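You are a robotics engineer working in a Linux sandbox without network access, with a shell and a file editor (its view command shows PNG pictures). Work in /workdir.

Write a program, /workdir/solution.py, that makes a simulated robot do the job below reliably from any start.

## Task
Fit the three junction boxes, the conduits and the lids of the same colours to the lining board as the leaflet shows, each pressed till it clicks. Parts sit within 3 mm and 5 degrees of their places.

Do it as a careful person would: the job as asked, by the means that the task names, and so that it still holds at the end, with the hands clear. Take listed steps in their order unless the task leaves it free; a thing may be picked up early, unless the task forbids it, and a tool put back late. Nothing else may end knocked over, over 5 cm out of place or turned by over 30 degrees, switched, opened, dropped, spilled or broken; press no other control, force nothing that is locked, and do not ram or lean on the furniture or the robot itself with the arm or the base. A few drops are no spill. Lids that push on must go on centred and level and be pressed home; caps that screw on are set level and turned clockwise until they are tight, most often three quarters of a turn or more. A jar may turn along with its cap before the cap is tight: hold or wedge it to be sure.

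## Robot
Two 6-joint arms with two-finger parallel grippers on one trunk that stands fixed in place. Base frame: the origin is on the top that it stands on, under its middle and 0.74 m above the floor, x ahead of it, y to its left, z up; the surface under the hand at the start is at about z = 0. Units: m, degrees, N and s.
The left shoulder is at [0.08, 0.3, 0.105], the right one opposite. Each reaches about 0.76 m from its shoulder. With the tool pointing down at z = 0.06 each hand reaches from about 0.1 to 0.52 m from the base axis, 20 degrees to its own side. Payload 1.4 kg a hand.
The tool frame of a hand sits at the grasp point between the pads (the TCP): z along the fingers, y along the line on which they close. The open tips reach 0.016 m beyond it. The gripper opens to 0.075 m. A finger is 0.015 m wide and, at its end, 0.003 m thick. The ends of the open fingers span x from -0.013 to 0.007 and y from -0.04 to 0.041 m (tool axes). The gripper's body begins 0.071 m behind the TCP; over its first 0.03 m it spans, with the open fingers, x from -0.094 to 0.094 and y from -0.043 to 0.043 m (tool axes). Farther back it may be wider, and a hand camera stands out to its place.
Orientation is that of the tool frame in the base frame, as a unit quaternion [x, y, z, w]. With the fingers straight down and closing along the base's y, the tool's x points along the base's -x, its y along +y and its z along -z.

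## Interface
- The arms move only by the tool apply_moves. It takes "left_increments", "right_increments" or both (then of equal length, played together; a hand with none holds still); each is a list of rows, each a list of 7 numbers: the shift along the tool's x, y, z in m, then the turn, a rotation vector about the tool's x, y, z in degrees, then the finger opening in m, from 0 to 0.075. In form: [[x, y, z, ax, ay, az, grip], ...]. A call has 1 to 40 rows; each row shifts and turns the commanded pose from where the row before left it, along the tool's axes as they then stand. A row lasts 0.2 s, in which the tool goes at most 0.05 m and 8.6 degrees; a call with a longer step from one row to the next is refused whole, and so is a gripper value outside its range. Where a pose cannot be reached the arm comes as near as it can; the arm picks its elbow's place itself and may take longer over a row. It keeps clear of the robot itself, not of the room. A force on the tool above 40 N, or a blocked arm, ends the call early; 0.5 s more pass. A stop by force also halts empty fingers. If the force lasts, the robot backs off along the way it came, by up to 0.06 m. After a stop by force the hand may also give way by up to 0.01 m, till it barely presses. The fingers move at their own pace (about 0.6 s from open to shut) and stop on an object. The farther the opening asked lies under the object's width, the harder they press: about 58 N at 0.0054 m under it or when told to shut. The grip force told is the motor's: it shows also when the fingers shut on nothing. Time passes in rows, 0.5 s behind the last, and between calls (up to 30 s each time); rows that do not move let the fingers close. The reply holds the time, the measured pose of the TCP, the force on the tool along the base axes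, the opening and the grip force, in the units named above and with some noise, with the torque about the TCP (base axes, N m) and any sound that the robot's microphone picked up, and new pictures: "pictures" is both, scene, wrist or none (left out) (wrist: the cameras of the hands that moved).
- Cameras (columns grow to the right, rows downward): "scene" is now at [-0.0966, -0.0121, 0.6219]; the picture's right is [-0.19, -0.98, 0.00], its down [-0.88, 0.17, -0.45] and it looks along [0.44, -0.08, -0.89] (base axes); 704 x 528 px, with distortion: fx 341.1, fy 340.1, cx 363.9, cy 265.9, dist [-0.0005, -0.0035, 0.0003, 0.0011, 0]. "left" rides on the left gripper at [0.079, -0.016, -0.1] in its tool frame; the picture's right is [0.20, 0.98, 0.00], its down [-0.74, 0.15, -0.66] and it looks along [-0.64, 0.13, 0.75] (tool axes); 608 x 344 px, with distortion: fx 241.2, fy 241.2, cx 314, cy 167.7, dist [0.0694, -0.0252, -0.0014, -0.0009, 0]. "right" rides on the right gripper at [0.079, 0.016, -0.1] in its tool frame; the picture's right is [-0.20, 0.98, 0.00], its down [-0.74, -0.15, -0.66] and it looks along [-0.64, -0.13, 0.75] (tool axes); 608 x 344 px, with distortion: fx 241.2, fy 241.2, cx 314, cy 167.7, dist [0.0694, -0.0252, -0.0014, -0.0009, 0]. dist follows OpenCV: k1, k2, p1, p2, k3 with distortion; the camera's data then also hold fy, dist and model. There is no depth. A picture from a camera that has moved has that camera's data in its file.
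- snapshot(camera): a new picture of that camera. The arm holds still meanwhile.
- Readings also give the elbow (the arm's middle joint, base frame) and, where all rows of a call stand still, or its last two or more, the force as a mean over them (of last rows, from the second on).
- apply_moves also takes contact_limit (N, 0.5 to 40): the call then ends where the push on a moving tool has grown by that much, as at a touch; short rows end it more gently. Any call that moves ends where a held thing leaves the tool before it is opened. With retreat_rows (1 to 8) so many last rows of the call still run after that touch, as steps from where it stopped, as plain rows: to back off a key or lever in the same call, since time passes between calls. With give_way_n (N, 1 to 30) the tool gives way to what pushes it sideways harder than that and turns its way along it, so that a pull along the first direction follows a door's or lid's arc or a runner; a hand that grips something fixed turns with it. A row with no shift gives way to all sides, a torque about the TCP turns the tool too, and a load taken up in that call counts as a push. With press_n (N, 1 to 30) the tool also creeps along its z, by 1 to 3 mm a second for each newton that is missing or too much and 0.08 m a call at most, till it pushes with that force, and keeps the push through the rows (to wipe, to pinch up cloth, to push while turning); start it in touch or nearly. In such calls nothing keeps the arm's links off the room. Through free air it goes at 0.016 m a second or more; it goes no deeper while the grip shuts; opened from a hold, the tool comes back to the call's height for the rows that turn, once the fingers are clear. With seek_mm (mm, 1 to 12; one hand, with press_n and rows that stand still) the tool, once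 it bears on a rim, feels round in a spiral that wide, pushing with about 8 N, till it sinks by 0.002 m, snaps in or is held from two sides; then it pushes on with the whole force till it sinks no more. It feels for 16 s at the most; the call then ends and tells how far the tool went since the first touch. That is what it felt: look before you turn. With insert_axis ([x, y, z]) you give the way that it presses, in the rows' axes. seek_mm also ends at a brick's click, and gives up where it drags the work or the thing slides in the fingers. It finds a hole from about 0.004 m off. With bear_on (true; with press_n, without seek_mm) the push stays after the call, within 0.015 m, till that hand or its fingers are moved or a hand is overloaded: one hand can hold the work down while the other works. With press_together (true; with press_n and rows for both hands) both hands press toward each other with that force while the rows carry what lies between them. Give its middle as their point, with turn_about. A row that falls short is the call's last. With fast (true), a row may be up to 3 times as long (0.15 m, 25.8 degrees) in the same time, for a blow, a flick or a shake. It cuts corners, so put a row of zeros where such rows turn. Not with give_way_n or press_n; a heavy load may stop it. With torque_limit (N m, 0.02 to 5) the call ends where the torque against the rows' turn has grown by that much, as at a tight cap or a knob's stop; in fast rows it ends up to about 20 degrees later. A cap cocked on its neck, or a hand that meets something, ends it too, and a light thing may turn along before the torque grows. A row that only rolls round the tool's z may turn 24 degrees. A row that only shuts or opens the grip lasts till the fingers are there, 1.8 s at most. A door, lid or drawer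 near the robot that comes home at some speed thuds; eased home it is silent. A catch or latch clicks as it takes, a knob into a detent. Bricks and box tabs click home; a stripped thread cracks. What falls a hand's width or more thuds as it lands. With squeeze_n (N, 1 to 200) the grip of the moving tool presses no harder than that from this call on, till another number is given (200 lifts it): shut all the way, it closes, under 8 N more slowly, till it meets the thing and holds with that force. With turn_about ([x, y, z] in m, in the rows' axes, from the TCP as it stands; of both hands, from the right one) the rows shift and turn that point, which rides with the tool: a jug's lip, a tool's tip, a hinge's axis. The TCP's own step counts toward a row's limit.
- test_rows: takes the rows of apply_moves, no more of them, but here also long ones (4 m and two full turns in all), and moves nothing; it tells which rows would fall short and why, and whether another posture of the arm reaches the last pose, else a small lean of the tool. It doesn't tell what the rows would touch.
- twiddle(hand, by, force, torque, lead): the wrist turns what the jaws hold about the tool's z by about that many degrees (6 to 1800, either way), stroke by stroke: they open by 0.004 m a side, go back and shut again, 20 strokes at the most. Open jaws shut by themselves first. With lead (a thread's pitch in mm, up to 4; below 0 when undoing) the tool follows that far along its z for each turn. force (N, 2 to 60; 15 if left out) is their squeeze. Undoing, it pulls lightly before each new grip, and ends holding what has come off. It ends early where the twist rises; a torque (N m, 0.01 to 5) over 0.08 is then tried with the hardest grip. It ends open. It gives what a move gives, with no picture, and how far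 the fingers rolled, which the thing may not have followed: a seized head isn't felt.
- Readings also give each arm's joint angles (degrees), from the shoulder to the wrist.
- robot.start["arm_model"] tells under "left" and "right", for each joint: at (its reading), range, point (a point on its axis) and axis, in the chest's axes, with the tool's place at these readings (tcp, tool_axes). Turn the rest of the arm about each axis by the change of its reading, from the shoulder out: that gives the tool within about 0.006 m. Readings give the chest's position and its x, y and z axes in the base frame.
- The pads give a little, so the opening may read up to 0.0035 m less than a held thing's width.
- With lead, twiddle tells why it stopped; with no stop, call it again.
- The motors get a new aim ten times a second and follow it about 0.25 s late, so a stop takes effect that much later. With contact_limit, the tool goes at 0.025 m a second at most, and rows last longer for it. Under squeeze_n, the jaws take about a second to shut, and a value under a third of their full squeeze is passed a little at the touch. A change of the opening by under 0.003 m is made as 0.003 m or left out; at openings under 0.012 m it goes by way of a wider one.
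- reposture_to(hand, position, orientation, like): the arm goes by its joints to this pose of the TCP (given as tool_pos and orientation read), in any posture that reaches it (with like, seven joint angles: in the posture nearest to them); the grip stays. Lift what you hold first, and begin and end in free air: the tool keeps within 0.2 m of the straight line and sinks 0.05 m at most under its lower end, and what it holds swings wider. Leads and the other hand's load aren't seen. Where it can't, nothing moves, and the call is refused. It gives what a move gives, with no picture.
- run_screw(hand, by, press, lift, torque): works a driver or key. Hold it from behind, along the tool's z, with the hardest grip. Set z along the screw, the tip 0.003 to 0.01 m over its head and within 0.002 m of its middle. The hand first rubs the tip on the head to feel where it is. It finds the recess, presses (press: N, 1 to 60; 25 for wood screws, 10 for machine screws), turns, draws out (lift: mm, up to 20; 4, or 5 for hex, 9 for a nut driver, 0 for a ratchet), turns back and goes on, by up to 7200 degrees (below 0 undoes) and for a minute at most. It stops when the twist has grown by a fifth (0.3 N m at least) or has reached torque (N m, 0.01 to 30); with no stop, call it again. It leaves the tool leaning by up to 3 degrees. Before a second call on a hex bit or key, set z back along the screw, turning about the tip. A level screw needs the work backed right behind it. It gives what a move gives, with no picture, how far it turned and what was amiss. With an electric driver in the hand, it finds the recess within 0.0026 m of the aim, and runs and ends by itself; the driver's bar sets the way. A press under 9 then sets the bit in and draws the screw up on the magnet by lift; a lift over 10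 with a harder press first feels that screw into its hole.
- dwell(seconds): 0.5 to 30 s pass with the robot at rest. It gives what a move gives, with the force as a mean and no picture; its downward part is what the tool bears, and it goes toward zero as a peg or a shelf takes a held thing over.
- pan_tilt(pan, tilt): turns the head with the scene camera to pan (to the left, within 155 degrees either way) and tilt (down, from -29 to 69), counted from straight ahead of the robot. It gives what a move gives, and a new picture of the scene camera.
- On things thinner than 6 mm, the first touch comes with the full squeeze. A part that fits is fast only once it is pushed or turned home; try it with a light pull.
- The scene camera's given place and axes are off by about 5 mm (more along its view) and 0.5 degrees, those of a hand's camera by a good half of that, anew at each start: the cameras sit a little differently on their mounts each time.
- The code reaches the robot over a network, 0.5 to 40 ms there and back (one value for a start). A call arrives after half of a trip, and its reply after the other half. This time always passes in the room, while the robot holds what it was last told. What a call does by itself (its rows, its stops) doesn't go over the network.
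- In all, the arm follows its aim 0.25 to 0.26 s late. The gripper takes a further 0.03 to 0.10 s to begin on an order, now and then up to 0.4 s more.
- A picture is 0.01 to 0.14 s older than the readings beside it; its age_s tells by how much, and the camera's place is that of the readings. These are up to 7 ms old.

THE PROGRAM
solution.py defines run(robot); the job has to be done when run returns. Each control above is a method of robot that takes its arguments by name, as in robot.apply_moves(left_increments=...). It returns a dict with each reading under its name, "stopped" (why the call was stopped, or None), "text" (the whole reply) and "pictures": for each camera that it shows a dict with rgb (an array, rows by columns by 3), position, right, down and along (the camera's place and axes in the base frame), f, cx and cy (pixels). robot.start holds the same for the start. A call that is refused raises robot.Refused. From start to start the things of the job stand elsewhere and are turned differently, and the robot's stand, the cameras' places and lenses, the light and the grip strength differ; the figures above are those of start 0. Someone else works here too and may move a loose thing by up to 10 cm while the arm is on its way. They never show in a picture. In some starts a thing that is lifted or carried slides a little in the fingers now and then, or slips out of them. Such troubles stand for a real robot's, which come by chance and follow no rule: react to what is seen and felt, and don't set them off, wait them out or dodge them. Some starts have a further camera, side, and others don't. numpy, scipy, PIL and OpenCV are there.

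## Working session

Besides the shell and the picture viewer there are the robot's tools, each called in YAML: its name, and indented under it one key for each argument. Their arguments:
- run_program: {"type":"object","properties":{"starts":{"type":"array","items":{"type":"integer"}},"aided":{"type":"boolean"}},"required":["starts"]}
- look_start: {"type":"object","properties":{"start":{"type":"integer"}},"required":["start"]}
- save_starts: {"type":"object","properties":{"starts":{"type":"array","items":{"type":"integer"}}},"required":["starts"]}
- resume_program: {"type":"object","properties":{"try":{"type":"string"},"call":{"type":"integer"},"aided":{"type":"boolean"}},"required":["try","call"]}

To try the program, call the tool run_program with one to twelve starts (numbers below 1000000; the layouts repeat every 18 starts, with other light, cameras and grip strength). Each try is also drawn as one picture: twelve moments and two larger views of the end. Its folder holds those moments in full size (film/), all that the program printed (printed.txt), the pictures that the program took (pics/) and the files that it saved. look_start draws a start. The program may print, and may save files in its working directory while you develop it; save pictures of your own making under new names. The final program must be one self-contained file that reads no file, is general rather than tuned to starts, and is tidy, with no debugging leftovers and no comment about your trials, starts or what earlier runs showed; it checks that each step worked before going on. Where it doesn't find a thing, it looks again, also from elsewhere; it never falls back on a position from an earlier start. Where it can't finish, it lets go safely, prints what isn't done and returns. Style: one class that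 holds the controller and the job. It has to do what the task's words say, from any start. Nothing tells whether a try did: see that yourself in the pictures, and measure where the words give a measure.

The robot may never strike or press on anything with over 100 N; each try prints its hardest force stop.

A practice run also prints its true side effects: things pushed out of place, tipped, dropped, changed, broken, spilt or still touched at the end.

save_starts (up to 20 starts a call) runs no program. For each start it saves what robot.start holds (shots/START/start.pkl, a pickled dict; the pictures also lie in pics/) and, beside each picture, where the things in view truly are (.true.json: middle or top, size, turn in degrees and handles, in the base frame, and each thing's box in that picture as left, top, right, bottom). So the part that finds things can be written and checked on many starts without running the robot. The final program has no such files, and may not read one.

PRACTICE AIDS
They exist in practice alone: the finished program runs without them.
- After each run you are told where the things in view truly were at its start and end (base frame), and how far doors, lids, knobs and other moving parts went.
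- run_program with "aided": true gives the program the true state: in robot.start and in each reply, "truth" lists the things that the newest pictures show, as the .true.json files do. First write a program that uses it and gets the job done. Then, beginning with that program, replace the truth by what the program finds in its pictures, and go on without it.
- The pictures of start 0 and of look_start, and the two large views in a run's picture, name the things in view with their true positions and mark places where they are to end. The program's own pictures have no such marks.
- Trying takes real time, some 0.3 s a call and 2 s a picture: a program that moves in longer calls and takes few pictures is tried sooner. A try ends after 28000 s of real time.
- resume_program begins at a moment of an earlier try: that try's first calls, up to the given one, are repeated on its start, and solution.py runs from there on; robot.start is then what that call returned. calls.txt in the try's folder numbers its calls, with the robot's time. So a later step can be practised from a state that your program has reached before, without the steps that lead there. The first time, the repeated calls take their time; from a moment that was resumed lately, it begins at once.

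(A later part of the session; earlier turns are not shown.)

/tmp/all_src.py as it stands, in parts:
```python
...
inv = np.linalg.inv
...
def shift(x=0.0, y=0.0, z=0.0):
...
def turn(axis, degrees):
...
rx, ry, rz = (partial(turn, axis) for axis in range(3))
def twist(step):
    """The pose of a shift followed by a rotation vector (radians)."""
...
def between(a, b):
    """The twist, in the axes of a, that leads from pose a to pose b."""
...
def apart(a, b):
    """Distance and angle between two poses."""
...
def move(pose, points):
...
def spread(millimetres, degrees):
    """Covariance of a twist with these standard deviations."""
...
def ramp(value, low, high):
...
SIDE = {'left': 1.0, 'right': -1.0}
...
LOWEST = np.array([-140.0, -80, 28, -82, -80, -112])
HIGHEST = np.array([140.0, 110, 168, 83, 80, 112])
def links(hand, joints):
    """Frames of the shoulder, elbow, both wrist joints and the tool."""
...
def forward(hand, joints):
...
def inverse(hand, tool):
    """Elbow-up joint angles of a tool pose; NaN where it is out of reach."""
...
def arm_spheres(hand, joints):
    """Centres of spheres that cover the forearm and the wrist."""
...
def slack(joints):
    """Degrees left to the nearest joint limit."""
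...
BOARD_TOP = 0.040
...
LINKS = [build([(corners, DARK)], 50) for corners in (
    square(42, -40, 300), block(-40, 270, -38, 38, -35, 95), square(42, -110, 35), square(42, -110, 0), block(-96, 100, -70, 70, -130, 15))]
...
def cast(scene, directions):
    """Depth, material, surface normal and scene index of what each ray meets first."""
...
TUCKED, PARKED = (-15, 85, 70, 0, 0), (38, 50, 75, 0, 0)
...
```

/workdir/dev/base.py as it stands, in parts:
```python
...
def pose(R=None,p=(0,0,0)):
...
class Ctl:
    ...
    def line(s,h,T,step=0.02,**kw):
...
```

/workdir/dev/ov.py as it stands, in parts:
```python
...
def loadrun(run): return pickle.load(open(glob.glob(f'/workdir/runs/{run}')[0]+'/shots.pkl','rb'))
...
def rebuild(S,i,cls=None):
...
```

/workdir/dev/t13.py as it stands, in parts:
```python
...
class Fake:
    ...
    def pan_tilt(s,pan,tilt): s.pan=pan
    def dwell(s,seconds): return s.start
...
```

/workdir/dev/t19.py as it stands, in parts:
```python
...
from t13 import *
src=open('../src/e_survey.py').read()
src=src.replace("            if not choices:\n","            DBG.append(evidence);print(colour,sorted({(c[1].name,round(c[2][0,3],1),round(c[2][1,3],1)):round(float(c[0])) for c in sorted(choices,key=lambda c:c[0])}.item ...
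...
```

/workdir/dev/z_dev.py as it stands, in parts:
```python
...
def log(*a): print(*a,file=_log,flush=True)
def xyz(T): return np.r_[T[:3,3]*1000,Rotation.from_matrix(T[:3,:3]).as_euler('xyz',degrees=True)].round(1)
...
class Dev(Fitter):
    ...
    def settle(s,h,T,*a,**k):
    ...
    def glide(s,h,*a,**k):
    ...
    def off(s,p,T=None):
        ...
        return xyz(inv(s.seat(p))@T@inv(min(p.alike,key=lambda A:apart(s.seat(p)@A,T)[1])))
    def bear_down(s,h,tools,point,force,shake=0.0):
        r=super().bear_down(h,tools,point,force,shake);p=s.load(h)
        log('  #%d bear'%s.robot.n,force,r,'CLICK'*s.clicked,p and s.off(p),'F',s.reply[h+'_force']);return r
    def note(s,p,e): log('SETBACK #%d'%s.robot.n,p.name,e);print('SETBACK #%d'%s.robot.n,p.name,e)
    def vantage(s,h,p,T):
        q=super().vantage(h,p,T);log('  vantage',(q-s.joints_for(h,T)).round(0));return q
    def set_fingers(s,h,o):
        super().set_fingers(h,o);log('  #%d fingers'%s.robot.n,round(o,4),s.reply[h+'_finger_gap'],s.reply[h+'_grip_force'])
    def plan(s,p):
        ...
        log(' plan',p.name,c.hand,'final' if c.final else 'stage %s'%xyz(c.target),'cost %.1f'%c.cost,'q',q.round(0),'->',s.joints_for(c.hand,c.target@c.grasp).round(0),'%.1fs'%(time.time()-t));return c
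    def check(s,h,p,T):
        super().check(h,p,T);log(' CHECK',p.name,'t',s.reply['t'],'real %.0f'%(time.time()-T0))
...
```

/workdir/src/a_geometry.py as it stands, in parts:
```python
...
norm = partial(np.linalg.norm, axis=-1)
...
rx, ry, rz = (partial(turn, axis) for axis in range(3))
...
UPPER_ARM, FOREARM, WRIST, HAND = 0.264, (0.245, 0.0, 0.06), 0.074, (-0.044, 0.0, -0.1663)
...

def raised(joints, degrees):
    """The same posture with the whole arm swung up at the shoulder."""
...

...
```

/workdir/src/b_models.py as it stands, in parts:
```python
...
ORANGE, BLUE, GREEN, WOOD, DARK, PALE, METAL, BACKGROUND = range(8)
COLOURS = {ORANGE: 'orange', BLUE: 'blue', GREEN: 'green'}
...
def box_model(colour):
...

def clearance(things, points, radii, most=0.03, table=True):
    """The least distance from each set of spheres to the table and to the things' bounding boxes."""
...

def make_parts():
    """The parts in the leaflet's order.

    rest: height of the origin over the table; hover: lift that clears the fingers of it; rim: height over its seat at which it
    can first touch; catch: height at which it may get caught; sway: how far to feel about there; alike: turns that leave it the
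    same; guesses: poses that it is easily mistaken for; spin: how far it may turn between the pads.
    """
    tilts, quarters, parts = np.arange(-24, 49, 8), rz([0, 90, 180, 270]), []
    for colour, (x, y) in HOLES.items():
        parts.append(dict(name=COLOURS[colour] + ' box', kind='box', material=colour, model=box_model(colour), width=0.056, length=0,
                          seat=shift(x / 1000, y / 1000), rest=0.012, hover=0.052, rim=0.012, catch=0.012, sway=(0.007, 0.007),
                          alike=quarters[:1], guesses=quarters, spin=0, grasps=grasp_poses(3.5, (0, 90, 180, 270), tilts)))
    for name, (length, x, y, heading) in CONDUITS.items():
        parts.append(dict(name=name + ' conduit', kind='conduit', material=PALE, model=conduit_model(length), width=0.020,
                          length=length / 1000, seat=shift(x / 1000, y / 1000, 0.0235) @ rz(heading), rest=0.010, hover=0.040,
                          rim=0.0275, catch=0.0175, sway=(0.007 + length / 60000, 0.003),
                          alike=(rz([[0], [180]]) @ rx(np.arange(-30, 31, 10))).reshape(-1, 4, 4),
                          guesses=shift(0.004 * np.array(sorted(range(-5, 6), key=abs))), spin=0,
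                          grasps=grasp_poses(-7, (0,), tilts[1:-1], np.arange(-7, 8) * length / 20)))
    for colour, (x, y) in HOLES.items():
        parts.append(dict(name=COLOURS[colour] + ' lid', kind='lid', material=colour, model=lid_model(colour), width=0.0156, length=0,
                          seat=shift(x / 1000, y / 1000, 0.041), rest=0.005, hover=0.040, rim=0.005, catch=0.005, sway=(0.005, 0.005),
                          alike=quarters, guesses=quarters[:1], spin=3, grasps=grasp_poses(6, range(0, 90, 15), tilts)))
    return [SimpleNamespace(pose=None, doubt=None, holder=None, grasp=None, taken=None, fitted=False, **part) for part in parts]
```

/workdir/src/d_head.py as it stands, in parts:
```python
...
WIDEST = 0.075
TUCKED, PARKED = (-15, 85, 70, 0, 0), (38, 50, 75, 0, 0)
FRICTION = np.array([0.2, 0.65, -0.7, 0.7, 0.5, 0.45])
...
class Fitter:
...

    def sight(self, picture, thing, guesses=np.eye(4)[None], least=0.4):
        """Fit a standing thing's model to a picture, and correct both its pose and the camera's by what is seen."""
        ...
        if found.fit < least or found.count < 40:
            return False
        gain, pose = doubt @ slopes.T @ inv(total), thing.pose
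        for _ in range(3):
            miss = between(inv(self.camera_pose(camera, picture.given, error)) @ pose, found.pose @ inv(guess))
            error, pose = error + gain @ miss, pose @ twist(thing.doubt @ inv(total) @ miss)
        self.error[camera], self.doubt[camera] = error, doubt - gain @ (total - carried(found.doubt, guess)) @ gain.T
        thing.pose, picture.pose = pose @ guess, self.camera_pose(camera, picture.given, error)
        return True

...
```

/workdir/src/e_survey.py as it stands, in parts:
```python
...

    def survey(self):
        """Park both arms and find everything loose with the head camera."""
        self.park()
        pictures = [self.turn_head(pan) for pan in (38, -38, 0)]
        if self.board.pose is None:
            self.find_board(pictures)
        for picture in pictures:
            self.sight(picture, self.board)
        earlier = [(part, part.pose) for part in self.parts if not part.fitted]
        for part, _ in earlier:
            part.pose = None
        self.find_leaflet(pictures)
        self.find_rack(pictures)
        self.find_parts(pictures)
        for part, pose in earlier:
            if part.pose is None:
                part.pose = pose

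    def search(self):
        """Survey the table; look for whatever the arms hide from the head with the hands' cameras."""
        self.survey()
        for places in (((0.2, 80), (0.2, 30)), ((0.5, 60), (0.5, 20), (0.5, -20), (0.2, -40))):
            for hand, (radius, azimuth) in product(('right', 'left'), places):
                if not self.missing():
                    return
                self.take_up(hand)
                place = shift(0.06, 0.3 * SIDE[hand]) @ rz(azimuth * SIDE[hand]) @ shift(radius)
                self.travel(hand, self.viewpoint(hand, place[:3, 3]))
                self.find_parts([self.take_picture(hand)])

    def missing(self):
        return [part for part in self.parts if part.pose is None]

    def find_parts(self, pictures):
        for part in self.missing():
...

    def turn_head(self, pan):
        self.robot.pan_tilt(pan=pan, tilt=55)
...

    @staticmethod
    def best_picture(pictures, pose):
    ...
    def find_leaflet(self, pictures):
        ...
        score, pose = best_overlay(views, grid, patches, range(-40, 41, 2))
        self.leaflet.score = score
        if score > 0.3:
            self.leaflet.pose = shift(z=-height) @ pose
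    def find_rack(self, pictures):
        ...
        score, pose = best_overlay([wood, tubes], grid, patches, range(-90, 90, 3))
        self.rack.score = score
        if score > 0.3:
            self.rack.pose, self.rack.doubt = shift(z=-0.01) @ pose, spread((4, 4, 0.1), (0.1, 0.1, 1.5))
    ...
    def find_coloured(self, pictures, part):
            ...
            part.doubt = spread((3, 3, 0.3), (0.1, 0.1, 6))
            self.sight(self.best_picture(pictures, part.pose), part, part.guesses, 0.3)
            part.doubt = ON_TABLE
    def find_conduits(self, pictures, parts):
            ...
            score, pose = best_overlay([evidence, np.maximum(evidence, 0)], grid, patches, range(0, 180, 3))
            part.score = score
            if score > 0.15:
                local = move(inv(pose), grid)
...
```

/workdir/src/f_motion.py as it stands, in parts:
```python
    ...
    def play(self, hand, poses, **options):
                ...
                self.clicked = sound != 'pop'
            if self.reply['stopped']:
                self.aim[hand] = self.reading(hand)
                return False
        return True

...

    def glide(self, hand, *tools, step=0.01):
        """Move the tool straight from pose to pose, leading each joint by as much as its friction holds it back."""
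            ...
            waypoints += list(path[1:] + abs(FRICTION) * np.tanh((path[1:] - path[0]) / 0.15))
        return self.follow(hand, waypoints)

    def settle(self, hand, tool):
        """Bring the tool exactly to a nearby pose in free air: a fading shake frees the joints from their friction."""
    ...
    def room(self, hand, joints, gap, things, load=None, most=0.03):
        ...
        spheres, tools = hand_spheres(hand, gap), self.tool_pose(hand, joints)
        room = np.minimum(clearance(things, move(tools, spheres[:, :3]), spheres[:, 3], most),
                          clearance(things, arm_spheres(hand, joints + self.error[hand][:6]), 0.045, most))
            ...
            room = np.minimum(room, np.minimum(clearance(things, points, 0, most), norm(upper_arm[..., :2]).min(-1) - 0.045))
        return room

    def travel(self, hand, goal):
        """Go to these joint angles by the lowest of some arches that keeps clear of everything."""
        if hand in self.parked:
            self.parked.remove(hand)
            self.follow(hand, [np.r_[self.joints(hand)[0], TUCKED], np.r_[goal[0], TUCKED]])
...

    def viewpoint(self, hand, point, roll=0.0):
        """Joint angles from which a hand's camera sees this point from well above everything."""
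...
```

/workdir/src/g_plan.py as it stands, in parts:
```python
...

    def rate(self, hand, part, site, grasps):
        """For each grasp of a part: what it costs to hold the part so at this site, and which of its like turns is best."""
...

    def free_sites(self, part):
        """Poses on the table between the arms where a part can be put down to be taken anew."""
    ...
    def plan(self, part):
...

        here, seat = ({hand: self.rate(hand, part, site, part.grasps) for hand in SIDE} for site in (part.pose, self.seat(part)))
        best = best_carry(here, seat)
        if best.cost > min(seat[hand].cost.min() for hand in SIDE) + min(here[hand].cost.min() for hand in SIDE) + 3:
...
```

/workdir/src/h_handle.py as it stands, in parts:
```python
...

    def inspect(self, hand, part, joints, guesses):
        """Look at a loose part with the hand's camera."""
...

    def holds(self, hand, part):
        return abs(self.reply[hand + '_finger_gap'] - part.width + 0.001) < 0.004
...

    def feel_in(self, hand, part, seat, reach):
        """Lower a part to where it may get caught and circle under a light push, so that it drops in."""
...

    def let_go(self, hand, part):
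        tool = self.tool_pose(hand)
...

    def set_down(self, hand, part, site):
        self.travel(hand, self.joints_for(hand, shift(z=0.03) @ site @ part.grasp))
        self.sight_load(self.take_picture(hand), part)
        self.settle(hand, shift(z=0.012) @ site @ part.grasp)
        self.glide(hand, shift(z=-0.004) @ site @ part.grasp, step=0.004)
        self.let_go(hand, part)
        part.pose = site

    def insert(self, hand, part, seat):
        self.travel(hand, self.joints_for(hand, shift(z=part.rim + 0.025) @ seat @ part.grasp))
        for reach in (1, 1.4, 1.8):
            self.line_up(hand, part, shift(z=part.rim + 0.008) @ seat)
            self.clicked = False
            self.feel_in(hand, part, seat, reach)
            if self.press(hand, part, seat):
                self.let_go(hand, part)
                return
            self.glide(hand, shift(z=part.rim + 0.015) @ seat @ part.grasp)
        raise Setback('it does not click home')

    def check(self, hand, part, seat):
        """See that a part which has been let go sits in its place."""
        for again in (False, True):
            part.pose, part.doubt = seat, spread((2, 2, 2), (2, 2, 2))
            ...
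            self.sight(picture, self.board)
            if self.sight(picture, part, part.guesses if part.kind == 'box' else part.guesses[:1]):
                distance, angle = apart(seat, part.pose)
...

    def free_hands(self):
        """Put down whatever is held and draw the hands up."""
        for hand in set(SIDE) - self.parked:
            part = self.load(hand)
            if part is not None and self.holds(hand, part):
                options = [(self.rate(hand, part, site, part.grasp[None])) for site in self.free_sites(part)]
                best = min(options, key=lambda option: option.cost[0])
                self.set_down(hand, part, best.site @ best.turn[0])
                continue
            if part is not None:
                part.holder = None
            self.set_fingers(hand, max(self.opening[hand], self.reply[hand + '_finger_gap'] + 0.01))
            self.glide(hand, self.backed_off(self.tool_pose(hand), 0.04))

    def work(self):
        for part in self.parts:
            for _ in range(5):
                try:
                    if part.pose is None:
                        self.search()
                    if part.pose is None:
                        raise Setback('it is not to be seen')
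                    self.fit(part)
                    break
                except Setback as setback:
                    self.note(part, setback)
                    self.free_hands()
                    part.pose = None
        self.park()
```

```bash
cd /workdir/dev && export OMP_NUM_THREADS=1 && cat > t48.py <<'E'
from ov import *
S=loadrun('022_start18');F,p=rebuild(S,83)
eye=p.pose[:3,3]
r,a=np.meshgrid(np.arange(0.15,0.56,0.02),np.arange(-120,60,4.));x=0.06+r*np.cos(np.radians(a));y=-0.3+r*np.sin(np.radians(a));ok=(x>0.0)
P=np.c_[x[ok],y[ok],0*x[ok]+0.01];base=shift(*eye)@rx(180)
def hid(q):
    sc=[(m,inv(base)@T) for m,T in zip(LINKS,links('right',np.array(q,float)))]+[(F.stand.model,inv(base))]
    D=move(inv(base),P);return cast(sc,D/D[:,2:])[3]>=0
h0=hid([-137,*PARKED]);print(h0.mean(),P[h0].min(0),P[h0].max(0))
for q in ([0,*TUCKED],[30,*TUCKED],[60,*TUCKED],[-137,*TUCKED],[0,-60,85,70,0,0],[30,-60,85,70,0,0],[0,-70,60,70,0,0],[-137,60,40,75,0,0],[-137,70,35,20,0,0],[-100,*PARKED],[-137,-50,60,70,0,0],[0,38,35,20,0,0],[20,30,35,20,0,0],[40,30,35,20,0,0],[40,20,50,60,0,0],[50,15,60,60,0,0]):
    h=hid(q);print(q,'hidden %.2f both %.3f'%(h.mean(),(h&h0).mean()),np.hypot(P[h&h0,0]-.06,P[h&h0,1]+.3).max().round(2) if (h&h0).any() else '',forward('right',np.array(q,float))[:3,3].round(2))
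E
python3 t48.py
```

```text
0.14797136038186157 [ 0.0013 -0.8497  0.01  ] [ 0.1749 -0.3964  0.01  ]
[0, -15, 85, 70, 0, 0] hidden 0.40 both 0.092 0.55 [ 0.34 -0.3   0.29]
[30, -15, 85, 70, 0, 0] hidden 0.54 both 0.105 0.55 [ 0.3  -0.16  0.29]
[60, -15, 85, 70, 0, 0] hidden 0.77 both 0.080 0.45 [ 0.2  -0.06  0.29]
[-137, -15, 85, 70, 0, 0] hidden 0.39 both 0.045 0.55 [-0.15 -0.49  0.29]
[0, -60, 85, 70, 0, 0] hidden 0.42 both 0.099 0.55 [ 0.14 -0.3   0.42]
[30, -60, 85, 70, 0, 0] hidden 0.44 both 0.107 0.55 [ 0.13 -0.26  0.42]
[0, -70, 60, 70, 0, 0] hidden 0.20 both 0.100 0.55 [-0.04 -0.3   0.51]
[-137, 60, 40, 75, 0, 0] hidden 0.08 both 0.075 0.33 [-0.29 -0.63  0.01]
[-137, 70, 35, 20, 0, 0] hidden 0.06 both 0.064 0.31 [-0.45 -0.77  0.02]
[-100, 38, 50, 75, 0, 0] hidden 0.22 both 0.117 0.55 [-0.02 -0.75  0.14]
[-137, -50, 60, 70, 0, 0] hidden 0.46 both 0.018 0.17 [ 0.03 -0.33  0.52]
[0, 38, 35, 20, 0, 0] hidden 0.23 both 0.018 0.17 [ 0.7  -0.3   0.39]
[20, 30, 35, 20, 0, 0] hidden 0.26 both 0.018 0.17 [ 0.62 -0.1   0.47]
[40, 30, 35, 20, 0, 0] hidden 0.31 both 0.018 0.17 [0.51 0.08 0.47]
[40, 20, 50, 60, 0, 0] hidden 0.31 both 0.018 0.17 [0.42 0.01 0.31]
[50, 15, 60, 60, 0, 0] hidden 0.39 both 0.018 0.17 [0.35 0.04 0.28]
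```

```bash
cd /workdir && cp -r src /tmp/src_022 && python3 - <<'E'
import re
def sub(f,a,b,n=1):
    s=open('src/'+f).read()
    assert s.count(a)>=1,(f,a)
    open('src/'+f,'w').write(s.replace(a,b) if n==0 else s.replace(a,b,n))
# geometry
sub('a_geometry.py','''def raised(joints, degrees):''','''def off_upper_arm(hand, joints, points):
    """Distances of points from the upper arm's middle line."""
    local = move(inv(links(hand, joints)[0]), points)
    local[..., 2] -= np.clip(local[..., 2], 0, UPPER_ARM)
    return norm(local)


def raised(joints, degrees):''')
# models
sub('b_models.py','''def clearance(things,''','''def fold_room(hand, joints):
    """How far the hand stays from the zone round its upper arm that the robot refuses to enter."""
    spheres = hand_spheres(hand, 0)
    spheres = spheres[spheres[:, 3] > 0]
    return (off_upper_arm(hand, joints, move(forward(hand, joints), spheres[:, :3])) - spheres[:, 3]).min(-1) - 0.07


def clearance(things,''')
s=open('src/b_models.py').read()
s=s[:s.index('def make_parts')]+'''def make_parts():
    """The parts in the leaflet's order.

    rest: height of the origin over the table; hover: lift that clears the fingers of it; gate: offset from its seat at which it is
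    lined up, clear of all clips; catch: height at which it may get caught; sway: how far to feel about there; alike: turns that
    leave it the same; guesses: poses that it is easily mistaken for; spin: how far it may turn between the pads.
    """
    tilts, quarters, parts = np.arange(-24, 49, 8), rz([0, 90, 180, 270]), []
    for colour, (x, y) in HOLES.items():
        parts.append(dict(name=COLOURS[colour] + ' box', kind='box', material=colour, model=box_model(colour), width=0.056, length=0,
                          seat=shift(x / 1000, y / 1000), rest=0.012, hover=0.052, gate=(0.002 * np.sign(x), 0, 0.042), catch=0.012,
                          sway=(0.007, 0.007), alike=quarters[:1], guesses=quarters, spin=0,
                          grasps=grasp_poses(5, (0, 90, 180, 270), tilts)))
    for name, (length, x, y, heading) in CONDUITS.items():
        parts.append(dict(name=name + ' conduit', kind='conduit', material=PALE, model=conduit_model(length), width=0.020,
                          length=length / 1000, seat=shift(x / 1000, y / 1000, 0.0235) @ rz(heading), rest=0.010, hover=0.040,
                          gate=(0, 0, 0.036), catch=0.0175, sway=(0.007 + length / 60000, 0.003),
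                          alike=(rz([[0], [180]]) @ rx(np.arange(-30, 31, 10))).reshape(-1, 4, 4), guesses=quarters[:1], spin=0,
                          grasps=grasp_poses(-7, (0,), tilts[1:-1], np.arange(-7, 8) * length / 20)))
    for colour, (x, y) in HOLES.items():
        parts.append(dict(name=COLOURS[colour] + ' lid', kind='lid', material=colour, model=lid_model(colour), width=0.0156, length=0,
                          seat=shift(x / 1000, y / 1000, 0.041), rest=0.005, hover=0.040, gate=(0, 0, 0.014), catch=0.005,
                          sway=(0.005, 0.005), alike=quarters, guesses=quarters[:1], spin=3,
                          grasps=grasp_poses(6, range(0, 90, 15), tilts)))
    return [SimpleNamespace(pose=None, doubt=None, holder=None, grasp=None, taken=None, fitted=False, **part) for part in parts]


'''
open('src/b_models.py','w').write(s)
# vision
s=open('src/c_vision.py').read().rstrip('\n')+'''


def overhang(picture, scene):
    """How far the first model, a tube, must slide for its nearest end in view to meet the first break in its even skin."""
    (model, pose), slides = scene[0], np.linspace(-0.03, 0.03, 121)
    (half, radius, _), eye = model.corners.max(0), inv(pose)[:3, 3]
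    facing = np.arctan2(eye[2], eye[1]) + np.radians(np.linspace(-50, 50, 9))
    for side in np.sign(eye[0]) * np.array([1, -1]):
        skin = move(pose, shift(side * (half + slides[:, None]), radius * np.cos(facing), radius * np.sin(facing))[..., :3, 3])
        pixels = project(picture, skin)
        cover = cast(scene[1:], (skin / skin[..., 2:]).reshape(-1, 3))[0].reshape(skin.shape[:2])
        shown = (inside(picture, pixels, 2) & (cover > skin[..., 2] - 0.004)).mean(1) > 0.7
        colours = sample(picture.sharp, pixels)
        change = np.median(norm(colours[4:] - colours[:-4]), axis=1) * shown[4:] * shown[:-4]
        if change.max() > 0.12:
            first = np.argmax(change > max(0.1, 0.3 * change.max()))
            return side * slides[2 + first + change[first:first + 8].argmax()]
    return None


'''
open('src/c_vision.py','w').write(s)
E
tail -5 /tmp/src_022/b_models.py | cat -A | cut -c1-60 | tail -4; head -3 src/c_vision.py; tail -3 /tmp/src_022/c_vision.py | cat -A | cut -c1-50; head -3 src/d_head.py
```

```text
                          seat=shift(x / 1000, y / 1000, 0.0
                          alike=quarters, guesses=quarters[:
    return [SimpleNamespace(pose=None, doubt=None, holder=No
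$
# ---------------------------------------------------------------- pictures
# A scene is a list of (model, pose in the camera's frame); the thing sought comes first.

    return SimpleNamespace(pose=pose, doubt=inv(in
$
$
# ---------------------------------------------------------------- the job

WIDEST = 0.075
```

```bash
cd /workdir && cat > dev/sub.py <<'E'
def sub(f,a,b,n=1):
    s=open('/workdir/src/'+f).read()
    assert s.count(a)>=1,(f,a)
    open('/workdir/src/'+f,'w').write(s.replace(a,b) if n==0 else s.replace(a,b,n))
def cut(f,a,b,new):
    s=open('/workdir/src/'+f).read();i=s.index(a);j=s.index(b,i+1) if b else len(s)
    open('/workdir/src/'+f,'w').write(s[:i]+new+s[j:])
E
cd dev && python3 - <<'E'
from sub import *
sub('d_head.py','least=0.4):','least=0.4, by_end=False):')
sub('d_head.py','''            return False
        gain, pose''','''            return False
        if by_end:
            slide = overhang(picture, [(thing.model, found.pose)] + others)
            if slide is None:
                return False
            found.pose = found.pose @ shift(slide)
            guess = shift((inv(expected[0]) @ found.pose)[0, 3])
        gain, pose''')
sub('d_head.py','TUCKED, PARKED = (-15, 85, 70, 0, 0), (38, 50, 75, 0, 0)','TUCKED, PARKED, REARED = (-15, 85, 70, 0, 0), (38, 50, 75, 0, 0), (-50, 60, 70, 0, 0)')
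# survey
cut('e_survey.py','    def survey(self):','    def missing(self):','''    def survey(self):
        """Park both arms and find everything loose with the head camera; what it misses keeps its last known pose."""
        self.park()
        pictures = self.look_round()
        if self.board.pose is None:
            self.find_board(pictures)
        for picture in pictures:
            self.sight(picture, self.board)
        earlier = [(part, part.pose) for part in self.parts if part.pose is None or part.pose[2, 3] < BOARD_TOP - 0.005]
        for part, _ in earlier:
            part.pose = None
        self.find_leaflet(pictures)
        self.find_rack(pictures)
        self.find_parts(pictures)
        if self.missing():
            self.fold(REARED)
            self.find_parts(self.look_round())
            self.fold(PARKED)
        for part, pose in earlier:
            if part.pose is None:
                part.pose = pose

    def search(self, part):
        """Look over the table for a part with the hands' cameras."""
        for hand, (radius, azimuth) in product(SIDE, ((0.5, 60), (0.5, 20), (0.5, -20), (0.3, -50))):
            self.take_up(hand)
            place = shift(0.06, 0.3 * SIDE[hand]) @ rz(azimuth * SIDE[hand]) @ shift(radius)
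            self.travel(hand, self.viewpoint(hand, place[:3, 3]))
            self.find_parts([self.take_picture(hand)])
            if part.pose is not None:
                return
        raise Setback('it is not to be seen')

''')
cut('e_survey.py','    def turn_head(self, pan):','    @staticmethod','''    def look_round(self):
        pictures = []
        for pan in (38, -38, 0):
            self.robot.pan_tilt(pan=pan, tilt=55)
            self.reply = self.robot.dwell(seconds=0.5)
            pictures.append(self.take_picture('scene'))
        return pictures

''')
sub('e_survey.py','        self.leaflet.score = score\n','')
sub('e_survey.py','        self.rack.score = score\n','')
sub('e_survey.py','            part.score = score\n','')
# motion
sub('f_motion.py','''            if self.reply['stopped']:
                self.aim[hand] = self.reading(hand)
                return False
''','''            if self.reply['stopped'] or 'out of reach' in self.reply['text']:
                self.aim[hand] = self.reading(hand)
                return not self.reply['stopped']
''')
sub('f_motion.py','def glide(self, hand, *tools, step=0.01):','def glide(self, hand, *tools, step=0.01, **options):')
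sub('f_motion.py','''        return self.follow(hand, waypoints)

''','''        return self.follow(hand, waypoints, **options)

    def reach(self, hand, tool):
        """Glide to a pose and make up for what the arm trails behind; False if something holds it back."""
        self.glide(hand, tool)
        for _ in range(2):
            if 0.003 < apart(self.tool_pose(hand), tool)[0] < 0.02:
                self.follow(hand, [inverse(hand, self.aim[hand]) + self.joints_for(hand, tool) - self.joints(hand)] * 3)
        return apart(self.tool_pose(hand), tool)[0] < 0.006

''')
cut('f_motion.py','    def bear_down(','    def set_fingers','''    def pushing(self, hand, joints, grasp, force):
        """The aim at which the soft joints, held at these angles, push a grasped part straight down."""
        nudged = joints[..., None, :] + np.degrees(1e-4) * np.eye(7, 6, -1)
        heights = (self.tool_pose(hand, nudged) @ inv(grasp)[..., None, :, :])[..., 2, 3]
        return joints - np.degrees(force * (heights[..., 1:] - heights[..., :1]) / 1e-4 / STIFFNESS)

    def bear_down(self, part, poses, force, shake):
        """Push a held part down along these poses; a shake overcomes the joints' friction."""
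        path = self.pushing(part.holder, self.joints_for(part.holder, poses @ part.grasp), part.grasp, force)
        return self.follow(part.holder, np.clip(path + np.outer(shake * (-1) ** np.arange(len(path)), FRICTION), LOWEST, HIGHEST))

''')
cut('f_motion.py','        room = np.minimum(clearance(things, move(tools','        return room','''        room = np.minimum(clearance(things, move(tools, spheres[:, :3]), spheres[:, 3], most), fold_room(hand, joints))
        room = np.minimum(room, clearance(things, arm_spheres(hand, joints + self.error[hand][:6]), 0.045, most))
        if load is not None:
            points = move(tools @ inv(load.grasp), load.model.points[::len(load.model.points) // 120])
            room = np.minimum(room, np.minimum(clearance(things, points, 0, most), off_upper_arm(hand, joints, points).min(-1) - 0.045))
''')
sub('f_motion.py','''        if hand in self.parked:
            self.parked.remove(hand)''','''        if np.isnan(goal).any():
            raise Setback('a pose is out of reach')
        if hand in self.parked:
            self.parked.remove(hand)''')
sub('f_motion.py','''    def viewpoint(self''','''    def fold(self, posture):
        for hand in self.parked:
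            self.follow(hand, [np.r_[137 * SIDE[hand], posture]])

    def viewpoint(self''')
# plan
cut('g_plan.py','    def rate(','    def free_sites','''    def rate(self, hand, part, site, grasps, force=0):
        """For each grasp of a part: what it costs to hold or press the part so at this site, and which of its like turns is best."""
        tools = site @ part.alike[:, None] @ grasps
        stack = self.joints_for(hand, np.array([self.backed_off(tools, lift) for lift in (0, 0.006, 0.02, part.hover)]))
        pressing = self.pushing(hand, stack[0], grasps, force)
        spare, cost = np.minimum(slack(stack).min(0), slack(pressing) + 4), np.full(tools.shape[:2], np.inf)
        able = spare > 2
        if able.any():
            room = self.room(hand, stack[:, able], part.width + 0.005, self.standing(part))
            _, shoulder, elbow, pitch, side, _ = stack[0, able].T
            lean = 180 - shoulder - elbow - pitch
            cost[able] = (2 * ramp(-spare[able], -12, -2) ** 2 + ((lean - 10) / 30) ** 2 + (side / 30) ** 2 + 2 * ramp(-elbow, -75, -35) ** 2
                          + 4 * ramp(-room[1:].min(0), -0.01, 0) ** 2 + 20 * ramp(-room.min(0), -0.001, 0.002)
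                          + 20 * ramp(-fold_room(hand, pressing[able]), -0.03, 0.02) ** 2 * (force > 0))
        cost += (grasps[:, 0, 3] / 0.04) ** 2 * (part.kind == 'conduit')
        return SimpleNamespace(site=site, cost=cost.min(0), turn=part.alike[cost.argmin(0)])

''')
sub('g_plan.py','''        here, seat = ({hand: self.rate(hand, part, site, part.grasps) for hand in SIDE} for site in (part.pose, self.seat(part)))
''','''        here = {hand: self.rate(hand, part, part.pose, part.grasps) for hand in SIDE}
        seat = {hand: self.rate(hand, part, self.seat(part), part.grasps, 22) for hand in SIDE}
''')
# handle
cut('h_handle.py','    def inspect(','    def holds(','''    def inspect(self, hand, part, joints, by_end=False):
        """Look at a loose part with the hand's camera."""
        self.travel(hand, joints)
        if not self.sight(self.take_picture(hand), part, part.guesses, by_end=by_end):
            part.pose = None
            raise Setback('it is not where it was seen')

    def approach(self, part):
        """Hover over a part with the hand that suits it, and measure its pose; returns the plan for carrying it."""
        carry, conduit = self.plan(part), part.kind == 'conduit'
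        for _ in range(3):
            hand, tool = carry.hand, part.pose @ carry.turn @ carry.grasp
            self.take_up(hand)
            self.opening[hand] = WIDEST
            self.inspect(hand, part, self.vantage(hand, part, tool), conduit)
            carry = self.plan(part)
            if carry.hand == hand:
                break
        else:
            raise Setback('neither hand suits it')
        if conduit:
            part.doubt = np.minimum(part.doubt, spread((0.3, 6, 2), 3))
        tool = part.pose @ carry.turn @ carry.grasp
        self.opening[hand] = self.opening_for(hand, part, tool)
        self.inspect(hand, part, self.joints_for(hand, self.backed_off(tool, part.hover)))
        return carry

    def pick_up(self, part, carry):
        hand, tool = carry.hand, part.pose @ carry.turn @ carry.grasp
        self.settle(hand, self.backed_off(tool, part.hover))
        if not self.reach(hand, tool):
            raise Setback('the fingers met something')
        self.set_fingers(hand, 0)
        if not self.holds(hand, part):
            part.pose = None
            raise Setback('the fingers missed it')
        part.holder = hand
        part.grasp = part.taken = carry.grasp @ twist(between(tool, self.tool_pose(hand)) * (1, 0, 1, 0, 1, 0))
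        self.glide(hand, shift(z=0.8 * part.hover) @ self.tool_pose(hand))

''')
cut('h_handle.py','    def feel_in(','    def let_go(','''    def feel_in(self, part, seat, reach):
        """Circle a part under a light push at the height where it may get caught, so that it drops in."""
        time, phase = np.linspace(0, 1, 22), np.arange(22) * 2 * np.pi / 7
        swell = np.minimum(np.minimum(1, 0.3 + 2 * time), 4 * (1 - time))
        x, y = reach * swell * np.array(part.sway)[:, None] * (np.cos(phase), np.sin(phase))
        self.bear_down(part, seat @ shift(x, y, part.catch - 0.002) @ rz(2 * swell * np.sin(0.7 * phase)), 3, 1.2 * swell)

    def is_down(self, part):
        return self.held_pose(part)[2, 3] - self.seat(part)[2, 3] < 0.005

    def press(self, part, seat):
        """Push a part down harder and harder till it clicks, then ease off. Without a click, try it with a light pull."""
        poses, shake = np.array([seat] * 6), np.linspace(1, 0, 6)
        for force in (8, 12, 16, 20, 25, 30):
            if not self.bear_down(part, poses, force, shake) or self.clicked:
                break
            if not self.is_down(part):
                return False
        if not self.clicked:
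            self.bear_down(part, shift(z=0.004) @ poses, -4, shake)
            if not self.is_down(part):
                raise Setback('it does not click home')
        self.bear_down(part, poses[:3], 1, 0)
        return True

''')
cut('h_handle.py','    def set_down(','    def check(','''    def set_down(self, hand, part, site):
        self.travel(hand, self.joints_for(hand, shift(z=0.03) @ site @ part.grasp))
        self.look_at_load(hand, part)
        self.settle(hand, shift(z=0.016) @ site @ part.grasp)
        self.glide(hand, shift(z=-0.004) @ site @ part.grasp, step=0.004)
        self.let_go(hand, part)
        part.pose, part.doubt = site, ON_TABLE

    def insert(self, hand, part, seat):
        x, y, z = self.board.pose[:3, :3] @ part.gate
        self.travel(hand, self.joints_for(hand, shift(x, y, z + 0.012) @ seat @ part.grasp))
        for reach in (1, 1.4, 1.8):
            self.line_up(hand, part, shift(x, y, z) @ seat)
            self.clicked = False
            self.glide(hand, *shift((x, 0), (y, 0), part.catch + np.array([0.006, -0.001])) @ seat @ part.grasp, step=0.004)
            self.feel_in(part, seat, reach)
            if self.press(part, seat):
                self.let_go(hand, part)
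                return
            self.glide(hand, shift(x, y, z + 0.004) @ seat @ part.grasp)
        raise Setback('it does not go in')

''')
sub('h_handle.py',"part.guesses if part.kind == 'box' else part.guesses[:1]","part.guesses")
cut('h_handle.py','    def free_hands(',None,'''    def free_hands(self):
        """Draw the hands up, and put down on the table whatever they hold."""
        for hand in set(SIDE) - self.parked:
            part = self.load(hand)
            if part is not None and not self.holds(hand, part):
                part.pose = part.holder = None
            if self.load(hand) is None:
                self.set_fingers(hand, max(self.opening[hand], self.reply[hand + '_finger_gap'] + 0.005))
            if self.tool_pose(hand)[2, 3] < 0.12:
                self.glide(hand, self.backed_off(self.tool_pose(hand), 0.04))
            if self.load(hand) is not None:
                options = [self.rate(hand, part, site, part.grasp[None]) for site in (*self.free_sites(part), part.pose)]
                best = min(options, key=lambda option: option.cost[0] + 5 * (option is options[-1]))
                self.set_down(hand, part, best.site @ best.turn[0])

    def persist(self, part):
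        """Fit a part; after each setback, clear the hands and survey the table anew."""
        for attempt in range(6):
            try:
                if attempt or self.board.pose is None:
                    self.free_hands()
                    self.survey()
                if part.pose is None:
                    self.search(part)
                self.fit(part)
                return True
            except Setback as setback:
                self.note(part, setback)
        return False

    def stand_down(self):
        """End with empty hands, folded away; a part that can be carried nowhere is lowered where it is."""
        for _ in range(2):
            try:
                self.free_hands()
                self.park()
                return
            except Setback:
                for part in filter(None, map(self.load, SIDE)):
                    below = shift(z=part.rest - self.held_pose(part)[2, 3]) @ self.tool_pose(part.holder)
                    self.glide(part.holder, below, contact_limit=8)
                    self.let_go(part.holder, part)

    def work(self):
        for part in self.parts:
            if not self.persist(part):
                break
        self.stand_down()
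        left = [part.name for part in self.parts if not part.fitted]
        print('Not done: ' + ', '.join(left) if left else 'All parts are fitted.')
''')
E
python3 - <<'E'
s=open('/workdir/dev/z_dev.py').read()
a=s.index("    def bear_down(");b=s.index("    def note(")
s=s[:a]+'''    def bear_down(s,p,poses,force,shake):
        r=super().bear_down(p,poses,force,shake)
        log('  #%d bear'%s.robot.n,force,r,'CLICK'*s.clicked,s.off(p),'F',s.reply[p.holder+'_force']);return r
    def reach(s,h,T):
        r=super().reach(h,T);log('  #%d reach'%s.robot.n,r,'err',xyz(shift(*(s.tool_pose(h)-T)[:3,3]))[:3],'F',s.reply[h+'_force']);return r
'''+s[b:]
open('/workdir/dev/z_dev.py','w').write(s)
E
cd /workdir; ./mk r3; cat dev/t20.py; grep -m2 -A3 "out of reach" runs/022_start24/calls.txt | head; python3 - <<'E'
import pickle
S=pickle.load(open('/workdir/runs/022_start24/shots.pkl','rb'))
print(S[20]['state']['reply']['text'][:600])
E
```

```text
from t13 import *
def world(n):
    F=Fitter(Fake(n));W=pickle.load(open(f'/tmp/world{n}.pkl','rb'))
    for t in [F.board,F.rack,F.leaflet]+F.parts:
        if t.name in W: t.pose,t.doubt=W[t.name]
    return F
def desc(F,part,c):
    o=''
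    for T in (part.pose@c.turn,c.target):
        q=F.joints_for(c.hand,T@c.grasp);r=F.room(c.hand,F.joints_for(c.hand,np.array([F.backed_off(T@c.grasp,l) for l in(0,.006,.02,part.hover)])),part.width+0.005,F.standing(part))
        o+=' l%.0f s%.0f r%.0f'%(180-q[1:4].sum(),q[4],r[1:].min()*1000)
    return '%s%s %.1f%s%s'%(c.hand[0],'' if c.final else '*',c.cost,o,' x%.0f'%(c.grasp[0,3]*1000) if part.kind=='conduit' else '')
if __name__=='__main__':
  for n in eval(sys.argv[1]):
    F=world(n);out=[];t0=time.time()
    for part in F.parts:
        if part.pose is None: continue
        for k in range(4):
            try: c=F.plan(part)
            except Setback as e: out.append(part.name+' FAIL');break
            if not c.final or c.cost>4 or k: out.append(part.name+' '+desc(F,part,c))
            part.pose=c.target
            if c.final: break
        part.pose=F.seat(part)
    print(n%18,'y%.2f'%F.board.pose[1,3],'%.0fs'%(time.time()-t0),' | '.join(out),flush=True)
t: 190.8
left_tool_pos: [0.2818, 0.3373, 0.1193]
left_orientation: [-0.001, 0.976, 0.03, 0.216]
left_force: [0.6, 1.5, 1.2]
left_torque: [0.03, -0.03, 0.03]
left_finger_gap: 0.0551
left_grip_force: 60.2
left_joint angles: [-8.1, -24.7, 0.0, 126.2, 53.3, 90.0, -7.9]
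left_elbow: [-0.03, 0.287, 0.345]
right_tool_pos: [-0.2735, -0.6094, 0.1362]
right_orientation: [0.919, 0.363, -0.14, 0.056]
right_force: [1.9, 1.4, -0.9]
right_torque: [-0.06, 0.05, 0.02]
right_finger_gap: 0.0741
right_grip_force: 0.1
right_joint angles: [-137.2, 37.7, 0.0, 51.2, 73.7, 89.8, -0.3]
right_elbow: [-0.073, -0.423, 0.31
```

```bash
cd /workdir/dev && export OMP_NUM_THREADS=1 && ls /tmp/world*.pkl | wc -l; cat t13.py | head -50; (python3 t20.py 'range(18,27)' > /tmp/p1.txt 2>&1 &  python3 t20.py 'range(27,36)' > /tmp/p2.txt 2>&1; wait); cat /tmp/p1.txt /tmp/p2.txt
```

```text
18
from lib import *
class Fake:
    def __init__(s,n):
        s.start=pickle.load(open(f'../shots/{n%18}/start.pkl','rb'));s.S=survey(n)
    def pan_tilt(s,pan,tilt): s.pan=pan
    def dwell(s,seconds): return s.start
    def snapshot(s,camera): return {'pictures':{'scene':s.S[0 if s.pan==0 else 1 if s.pan<0 else 2]}}
Fitter.park=lambda s:None
Fitter.joints=lambda s,h:np.r_[137*SIDE[h],PARKED]
def check(F,n):
    out=[]
    T=truth(n)
    for t in F.parts+[F.leaflet]:
        nm={'box':'junction box','lid':'box lid'}.get(getattr(t,'kind',''),t.name)
        if t.pose is None: out.append(t.name+' MISSING');continue
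        c=[x for x in T if x['name']==nm]
        if not c: continue
        x=min(c,key=lambda x:norm(np.array(x['centre'][:2])-t.pose[:2,3]));d=(t.pose[:3,3]-x['centre'])*1000;yaw=xyz(t.pose)[5]-x['yaw']
        if 'conduit' in nm: yaw=(yaw+(0 if nm[0]=='s' else 90))%180-90;out.append('%s %.0f,%.0f,%.0f/%.0f(%.2f)'%(nm[0],*d,yaw,t.score))
        elif nm=='junction box': out.append('%.0f,%.0f/%.0f'%(*d[:2],(yaw+180)%360-180))
        else: out.append('%.0f,%.0f/%.0f'%(*d[:2],(yaw+45)%90-45))
    return ' | '.join(out)
if __name__=='__main__':
  for n in eval(sys.argv[1]):
    F=Fitter(Fake(n));t0=time.time();F.survey()
    print(n,'%.0fs'%(time.time()-t0),check(F,n),'L%.2f R%.2f'%(F.leaflet.score,F.rack.score),None if F.rack.pose is None else xyz(inv(F.board.pose)@F.rack.pose)[[0,1,5]],flush=True)
    pickle.dump({t.name:(t.pose,t.doubt) for t in F.standing()},open(f'/tmp/world{n}.pkl','wb'))
0 y-0.09 8s green box r* 1.8 l8 s-0 r23 l0 s9 r23 | green box r 0.1 l3 s-7 r23 l8 s-2 r11
1 y-0.09 9s blue box r* 2.4 l22 s-11 r23 l24 s6 r23 | blue box r 0.3 l1 s1 r23 l0 s0 r11
2 y-0.00 7s 
3 y-0.00 11s blue box r* 1.7 l7 s4 r23 l8 s-3 r23 | blue box r 0.1 l6 s7 r23 l7 s-4 r11 | green box r* 1.7 l6 s6 r23 l8 s-3 r23 | green box r 0.1 l6 s7 r23 l8 s-3 r11
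4 y-0.20 12s orange box r* 1.7 l7 s5 r23 l4 s-6 r23 | orange box r 0.1 l8 s4 r18 l6 s-5 r11 | blue box r* 2.8 l8 s1 r23 l4 s-6 r23 | blue box r 1.2 l1 s1 r23 l0 s-0 r11 | green box r* 4.1 l39 s-14 r23 l41 s8 r23 | green box r 0.0 l9 s2 r23 l8 s1 r11
5 y0.20 25s green box r* 1.7 l7 s5 r23 l9 s2 r23 | green box l 0.2 l17 s-4 r23 l14 s9 r11 | short conduit l* 2.8 l7 s-4 r9 l9 s-3 r9 x-29 | short conduit l 0.1 l9 s-3 r9 l13 s-4 r14 x-3 | orange lid r* 1.7 l8 s-3 r17 l9 s2 r17 | orange lid l 0.2 l15 s7 r17 l13 s10 r16
6 y0.20 10s orange box r* 2.2 l8 s-2 r23 l9 s1 r23 | orange box l 0.7 l16 s4 r23 l2 s16 r11 | blue box r* 2.2 l24 s0 r23 l25 s1 r23 | blue box l 0.2 l16 s4 r23 l11 s11 r11
7 y0.21 9s blue box r* 2.1 l13 s-9 r23 l17 s4 r23 | blue box l 0.1 l9 s-2 r23 l6 s5 r11 | orange lid r* 1.8 l16 s-0 r17 l16 s-3 r17 | orange lid l 0.2 l16 s2 r17 l14 s9 r16
8 y0.10 9s orange box r* 1.8 l8 s1 r23 l9 s2 r19 | orange box l 0.3 l1 s-1 r15 l0 s-0 r11
9 y0.05 9s blue box r* 3.4 l3 s24 r18 l-7 s-22 r20 | blue box r 0.3 l1 s1 r15 l1 s1 r11
10 y0.10 11s orange box r* 2.4 l1 s-8 r13 l9 s2 r19 | orange box l 0.8 l1 s-1 r23 l0 s-1 r11 | green box l* 1.9 l4 s7 r12 l8 s4 r10 | green box r 0.2 l14 s-9 r11 l12 s-11 r11
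11 y-0.10 9s orange box r* 1.6 l7 s-5 r23 l9 s2 r23 | orange box l 0.1 l9 s-2 r23 l6 s6 r11 | blue box r* 2.5 l18 s17 r20 l24 s6 r23 | blue box r 0.3 l1 s1 r23 l0 s0 r11
12 y0.10 9s green box r* 1.8 l6 s-5 r23 l6 s7 r23 | green box r 0.2 l14 s-8 r23 l13 s-10 r11
13 y0.05 8s green box r* 1.9 l0 s1 r23 l1 s1 r10 | green box r 0.2 l14 s-8 r23 l14 s-8 r11
14 y0.09 9s blue box r* 1.9 l13 s10 r23 l16 s-5 r23 | blue box r 0.2 l5 s8 r23 l6 s-5 r11
15 y-0.20 8s blue box r* 3.2 l14 s-9 r23 l7 s-14 r23 | blue box r 1.3 l1 s1 r23 l0 s-0 r11
16 y0.05 9s orange box r* 1.7 l8 s2 r23 l6 s7 r12 | orange box l 0.1 l6 s-7 r23 l7 s3 r11
17 y-0.10 10s orange box r* 1.7 l8 s-3 r23 l9 s3 r23 | orange box l 0.1 l9 s-3 r23 l6 s6 r11
```

run_program:
  starts: [18,24,27,31]
  aided: true

```text
start 18: the program ran to its end; ended at 271 s after 236 calls; force stops 0; side effects: none; picture: runs/024_start18/film.png
truly, at the start (base frame, m): junction box middle [0.555, -0.403, 0.027], turned 74.0 degrees; box lid middle [0.406, -0.584, 0.014], turned 58.0 degrees; junction box middle [0.344, -0.439, 0.027], turned 38.0 degrees; box lid middle [0.203, -0.387, 0.014], turned 101.0 degrees; junction box middle [0.462, -0.375, 0.027], turned 82.0 degrees; box lid middle [0.087, -0.473, 0.014], turned -53.0 degrees; long conduit middle [0.277, 0.281, 0.019], turned 180.0 degrees; medium conduit middle [0.297, 0.361, 0.01], turned 178.0 degrees; short conduit middle [0.418, 0.158, 0.01], turned -179.0 degrees; insulating tape middle [0.71, 0.4, 0.01], turned -90.0 degrees; leaflet middle [0.572, -0.085, 0.133], turned -96.0 degrees
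truly, at the end (base frame, m): box lid middle [0.406, -0.584, 0.014], turned 58.0 degrees; junction box middle [0.344, -0.439, 0.027], turned 38.0 degrees; box lid middle [0.203, -0.387, 0.014], turned 101.0 degrees; junction box middle [0.462, -0.375, 0.027], turned 82.0 degrees; box lid middle [0.087, -0.473, 0.014], turned -53.0 degrees; long conduit middle [0.277, 0.281, 0.019], turned 180.0 degrees; medium conduit middle [0.297, 0.361, 0.01], turned 178.0 degrees; short conduit middle [0.418, 0.158, 0.01], turned -179.0 degrees
SETBACK #43 orange box the hand's camera does not find the board
SETBACK #81 orange box the hand's camera does not find the board
SETBACK #119 orange box the hand's camera does not find the board
SETBACK #157 orange box the hand's camera does not find the board
SETBACK #195 orange box the hand's camera does not find the board
SETBACK #233 orange box the hand's camera does not find the board
Not done: orange box, blue box, green box, short conduit, medium conduit, long conduit, orange lid, blue lid, green lid

start 24: the program ran to its end; ended at 665 s after 306 calls; force stops 0; side effects: none; picture: runs/024_start24/film.png
truly, at the start (base frame, m): junction box middle [0.314, -0.243, 0.027], turned 86.0 degrees; box lid middle [0.35, -0.07, 0.014], turned 44.0 degrees; junction box middle [0.551, -0.225, 0.027], turned -167.0 degrees; box lid middle [0.144, -0.161, 0.014], turned -46.0 degrees; junction box middle [0.16, -0.051, 0.027], turned 176.0 degrees; box lid middle [0.12, 0.104, 0.014], turned 170.0 degrees; long conduit middle [0.357, 0.7, 0.01], turned -6.0 degrees; medium conduit middle [0.36, 0.544, 0.022], turned 0.0 degrees; short conduit middle [0.472, 0.242, 0.01], turned 3.0 degrees; leaflet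 middle [0.639, 0.246, 0.133], turned -90.0 degrees
truly, at the end (base frame, m): junction box middle [0.255, 0.33, 0.056], turned -90.0 degrees; box lid middle [0.255, 0.33, 0.09], turned -180.0 degrees; junction box middle [0.255, 0.07, 0.056], turned -90.0 degrees; box lid middle [0.255, 0.07, 0.09], turned 0.0 degrees; junction box middle [0.395, 0.07, 0.056], turned -90.0 degrees; box lid middle [0.395, 0.07, 0.09], turned 180.0 degrees; long conduit middle [0.395, 0.234, 0.064], turned -90.0 degrees; medium conduit middle [0.255, 0.2, 0.064], turned -90.0 degrees; short conduit middle [0.325, 0.07, 0.064], turned 90.0 degrees
All parts are fitted.

start 27: the program ran to its end; ended at 890 s after 387 calls; force stops 0; side effects: none; picture: runs/024_start27/film.png
truly, at the start (base frame, m): junction box middle [0.325, -0.225, 0.027], turned 159.0 degrees; box lid middle [0.426, -0.39, 0.014], turned -41.0 degrees; junction box middle [0.531, -0.231, 0.027], turned -9.0 degrees; box lid middle [0.268, -0.33, 0.014], turned 59.0 degrees; junction box middle [0.175, -0.241, 0.027], turned -172.0 degrees; long conduit middle [0.301, 0.535, 0.01], turned -175.0 degrees; medium conduit middle [0.479, 0.289, 0.01], turned 178.0 degrees; short conduit middle [0.239, 0.331, 0.01], turned -104.0 degrees; leaflet middle [0.559, 0.047, 0.133], turned -91.0 degrees; insulating tape middle [0.71, 0.55, 0.01], turned -90.0 degrees
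truly, at the end (base frame, m): junction box middle [0.255, 0.18, 0.056], turned -90.0 degrees; box lid middle [0.255, 0.18, 0.09], turned 0.0 degrees; junction box middle [0.255, -0.08, 0.056], turned -90.0 degrees; box lid middle [0.255, -0.08, 0.09], turned 90.0 degrees; junction box middle [0.395, -0.08, 0.056], turned -90.0 degrees; box lid middle [0.395, -0.08, 0.09], turned 180.0 degrees; long conduit middle [0.395, 0.084, 0.064], turned 90.0 degrees; medium conduit middle [0.255, 0.05, 0.064], turned 90.0 degrees; short conduit middle [0.325, -0.08, 0.064], turned -90.0 degrees
SETBACK #26 orange box it is not where it was seen
SETBACK #180 medium conduit it does not go in
SETBACK #237 medium conduit it does not go in
All parts are fitted.

start 31: the program ran to its end; ended at 749 s after 343 calls; force stops 0; side effects: none; picture: runs/024_start31/film.png
truly, at the start (base frame, m): junction box middle [0.084, -0.105, 0.027], turned -104.0 degrees; box lid middle [0.445, -0.261, 0.014], turned 119.0 degrees; junction box middle [0.526, -0.447, 0.027], turned -168.0 degrees; box lid middle [0.332, -0.317, 0.014], turned 149.0 degrees; junction box middle [0.229, -0.233, 0.027], turned -74.0 degrees; box lid middle [0.204, -0.37, 0.014], turned 36.0 degrees; long conduit middle [0.3, 0.51, 0.01], turned -4.0 degrees; medium conduit middle [0.36, 0.394, 0.022], turned 0.0 degrees; short conduit middle [0.473, 0.349, 0.01], turned -92.0 degrees; leaflet middle [0.603, 0.088, 0.133], turned -90.0 degrees; insulating tape middle [0.71, 0.55, 0.01], turned -90.0 degrees
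truly, at the end (base frame, m): junction box middle [0.255, 0.18, 0.056], turned -90.0 degrees; box lid middle [0.255, 0.18, 0.09], turned -180.0 degrees; junction box middle [0.255, -0.08, 0.056], turned -91.0 degrees; box lid middle [0.255, -0.08, 0.09], turned 180.0 degrees; junction box middle [0.395, -0.08, 0.056], turned -90.0 degrees; box lid middle [0.395, -0.08, 0.09], turned 0.0 degrees; long conduit middle [0.395, 0.084, 0.064], turned -90.0 degrees; medium conduit middle [0.255, 0.05, 0.064], turned -90.0 degrees; short conduit middle [0.325, -0.08, 0.064], turned -90.0 degrees
SETBACK #94 blue box it does not click home
All parts are fitted.
```

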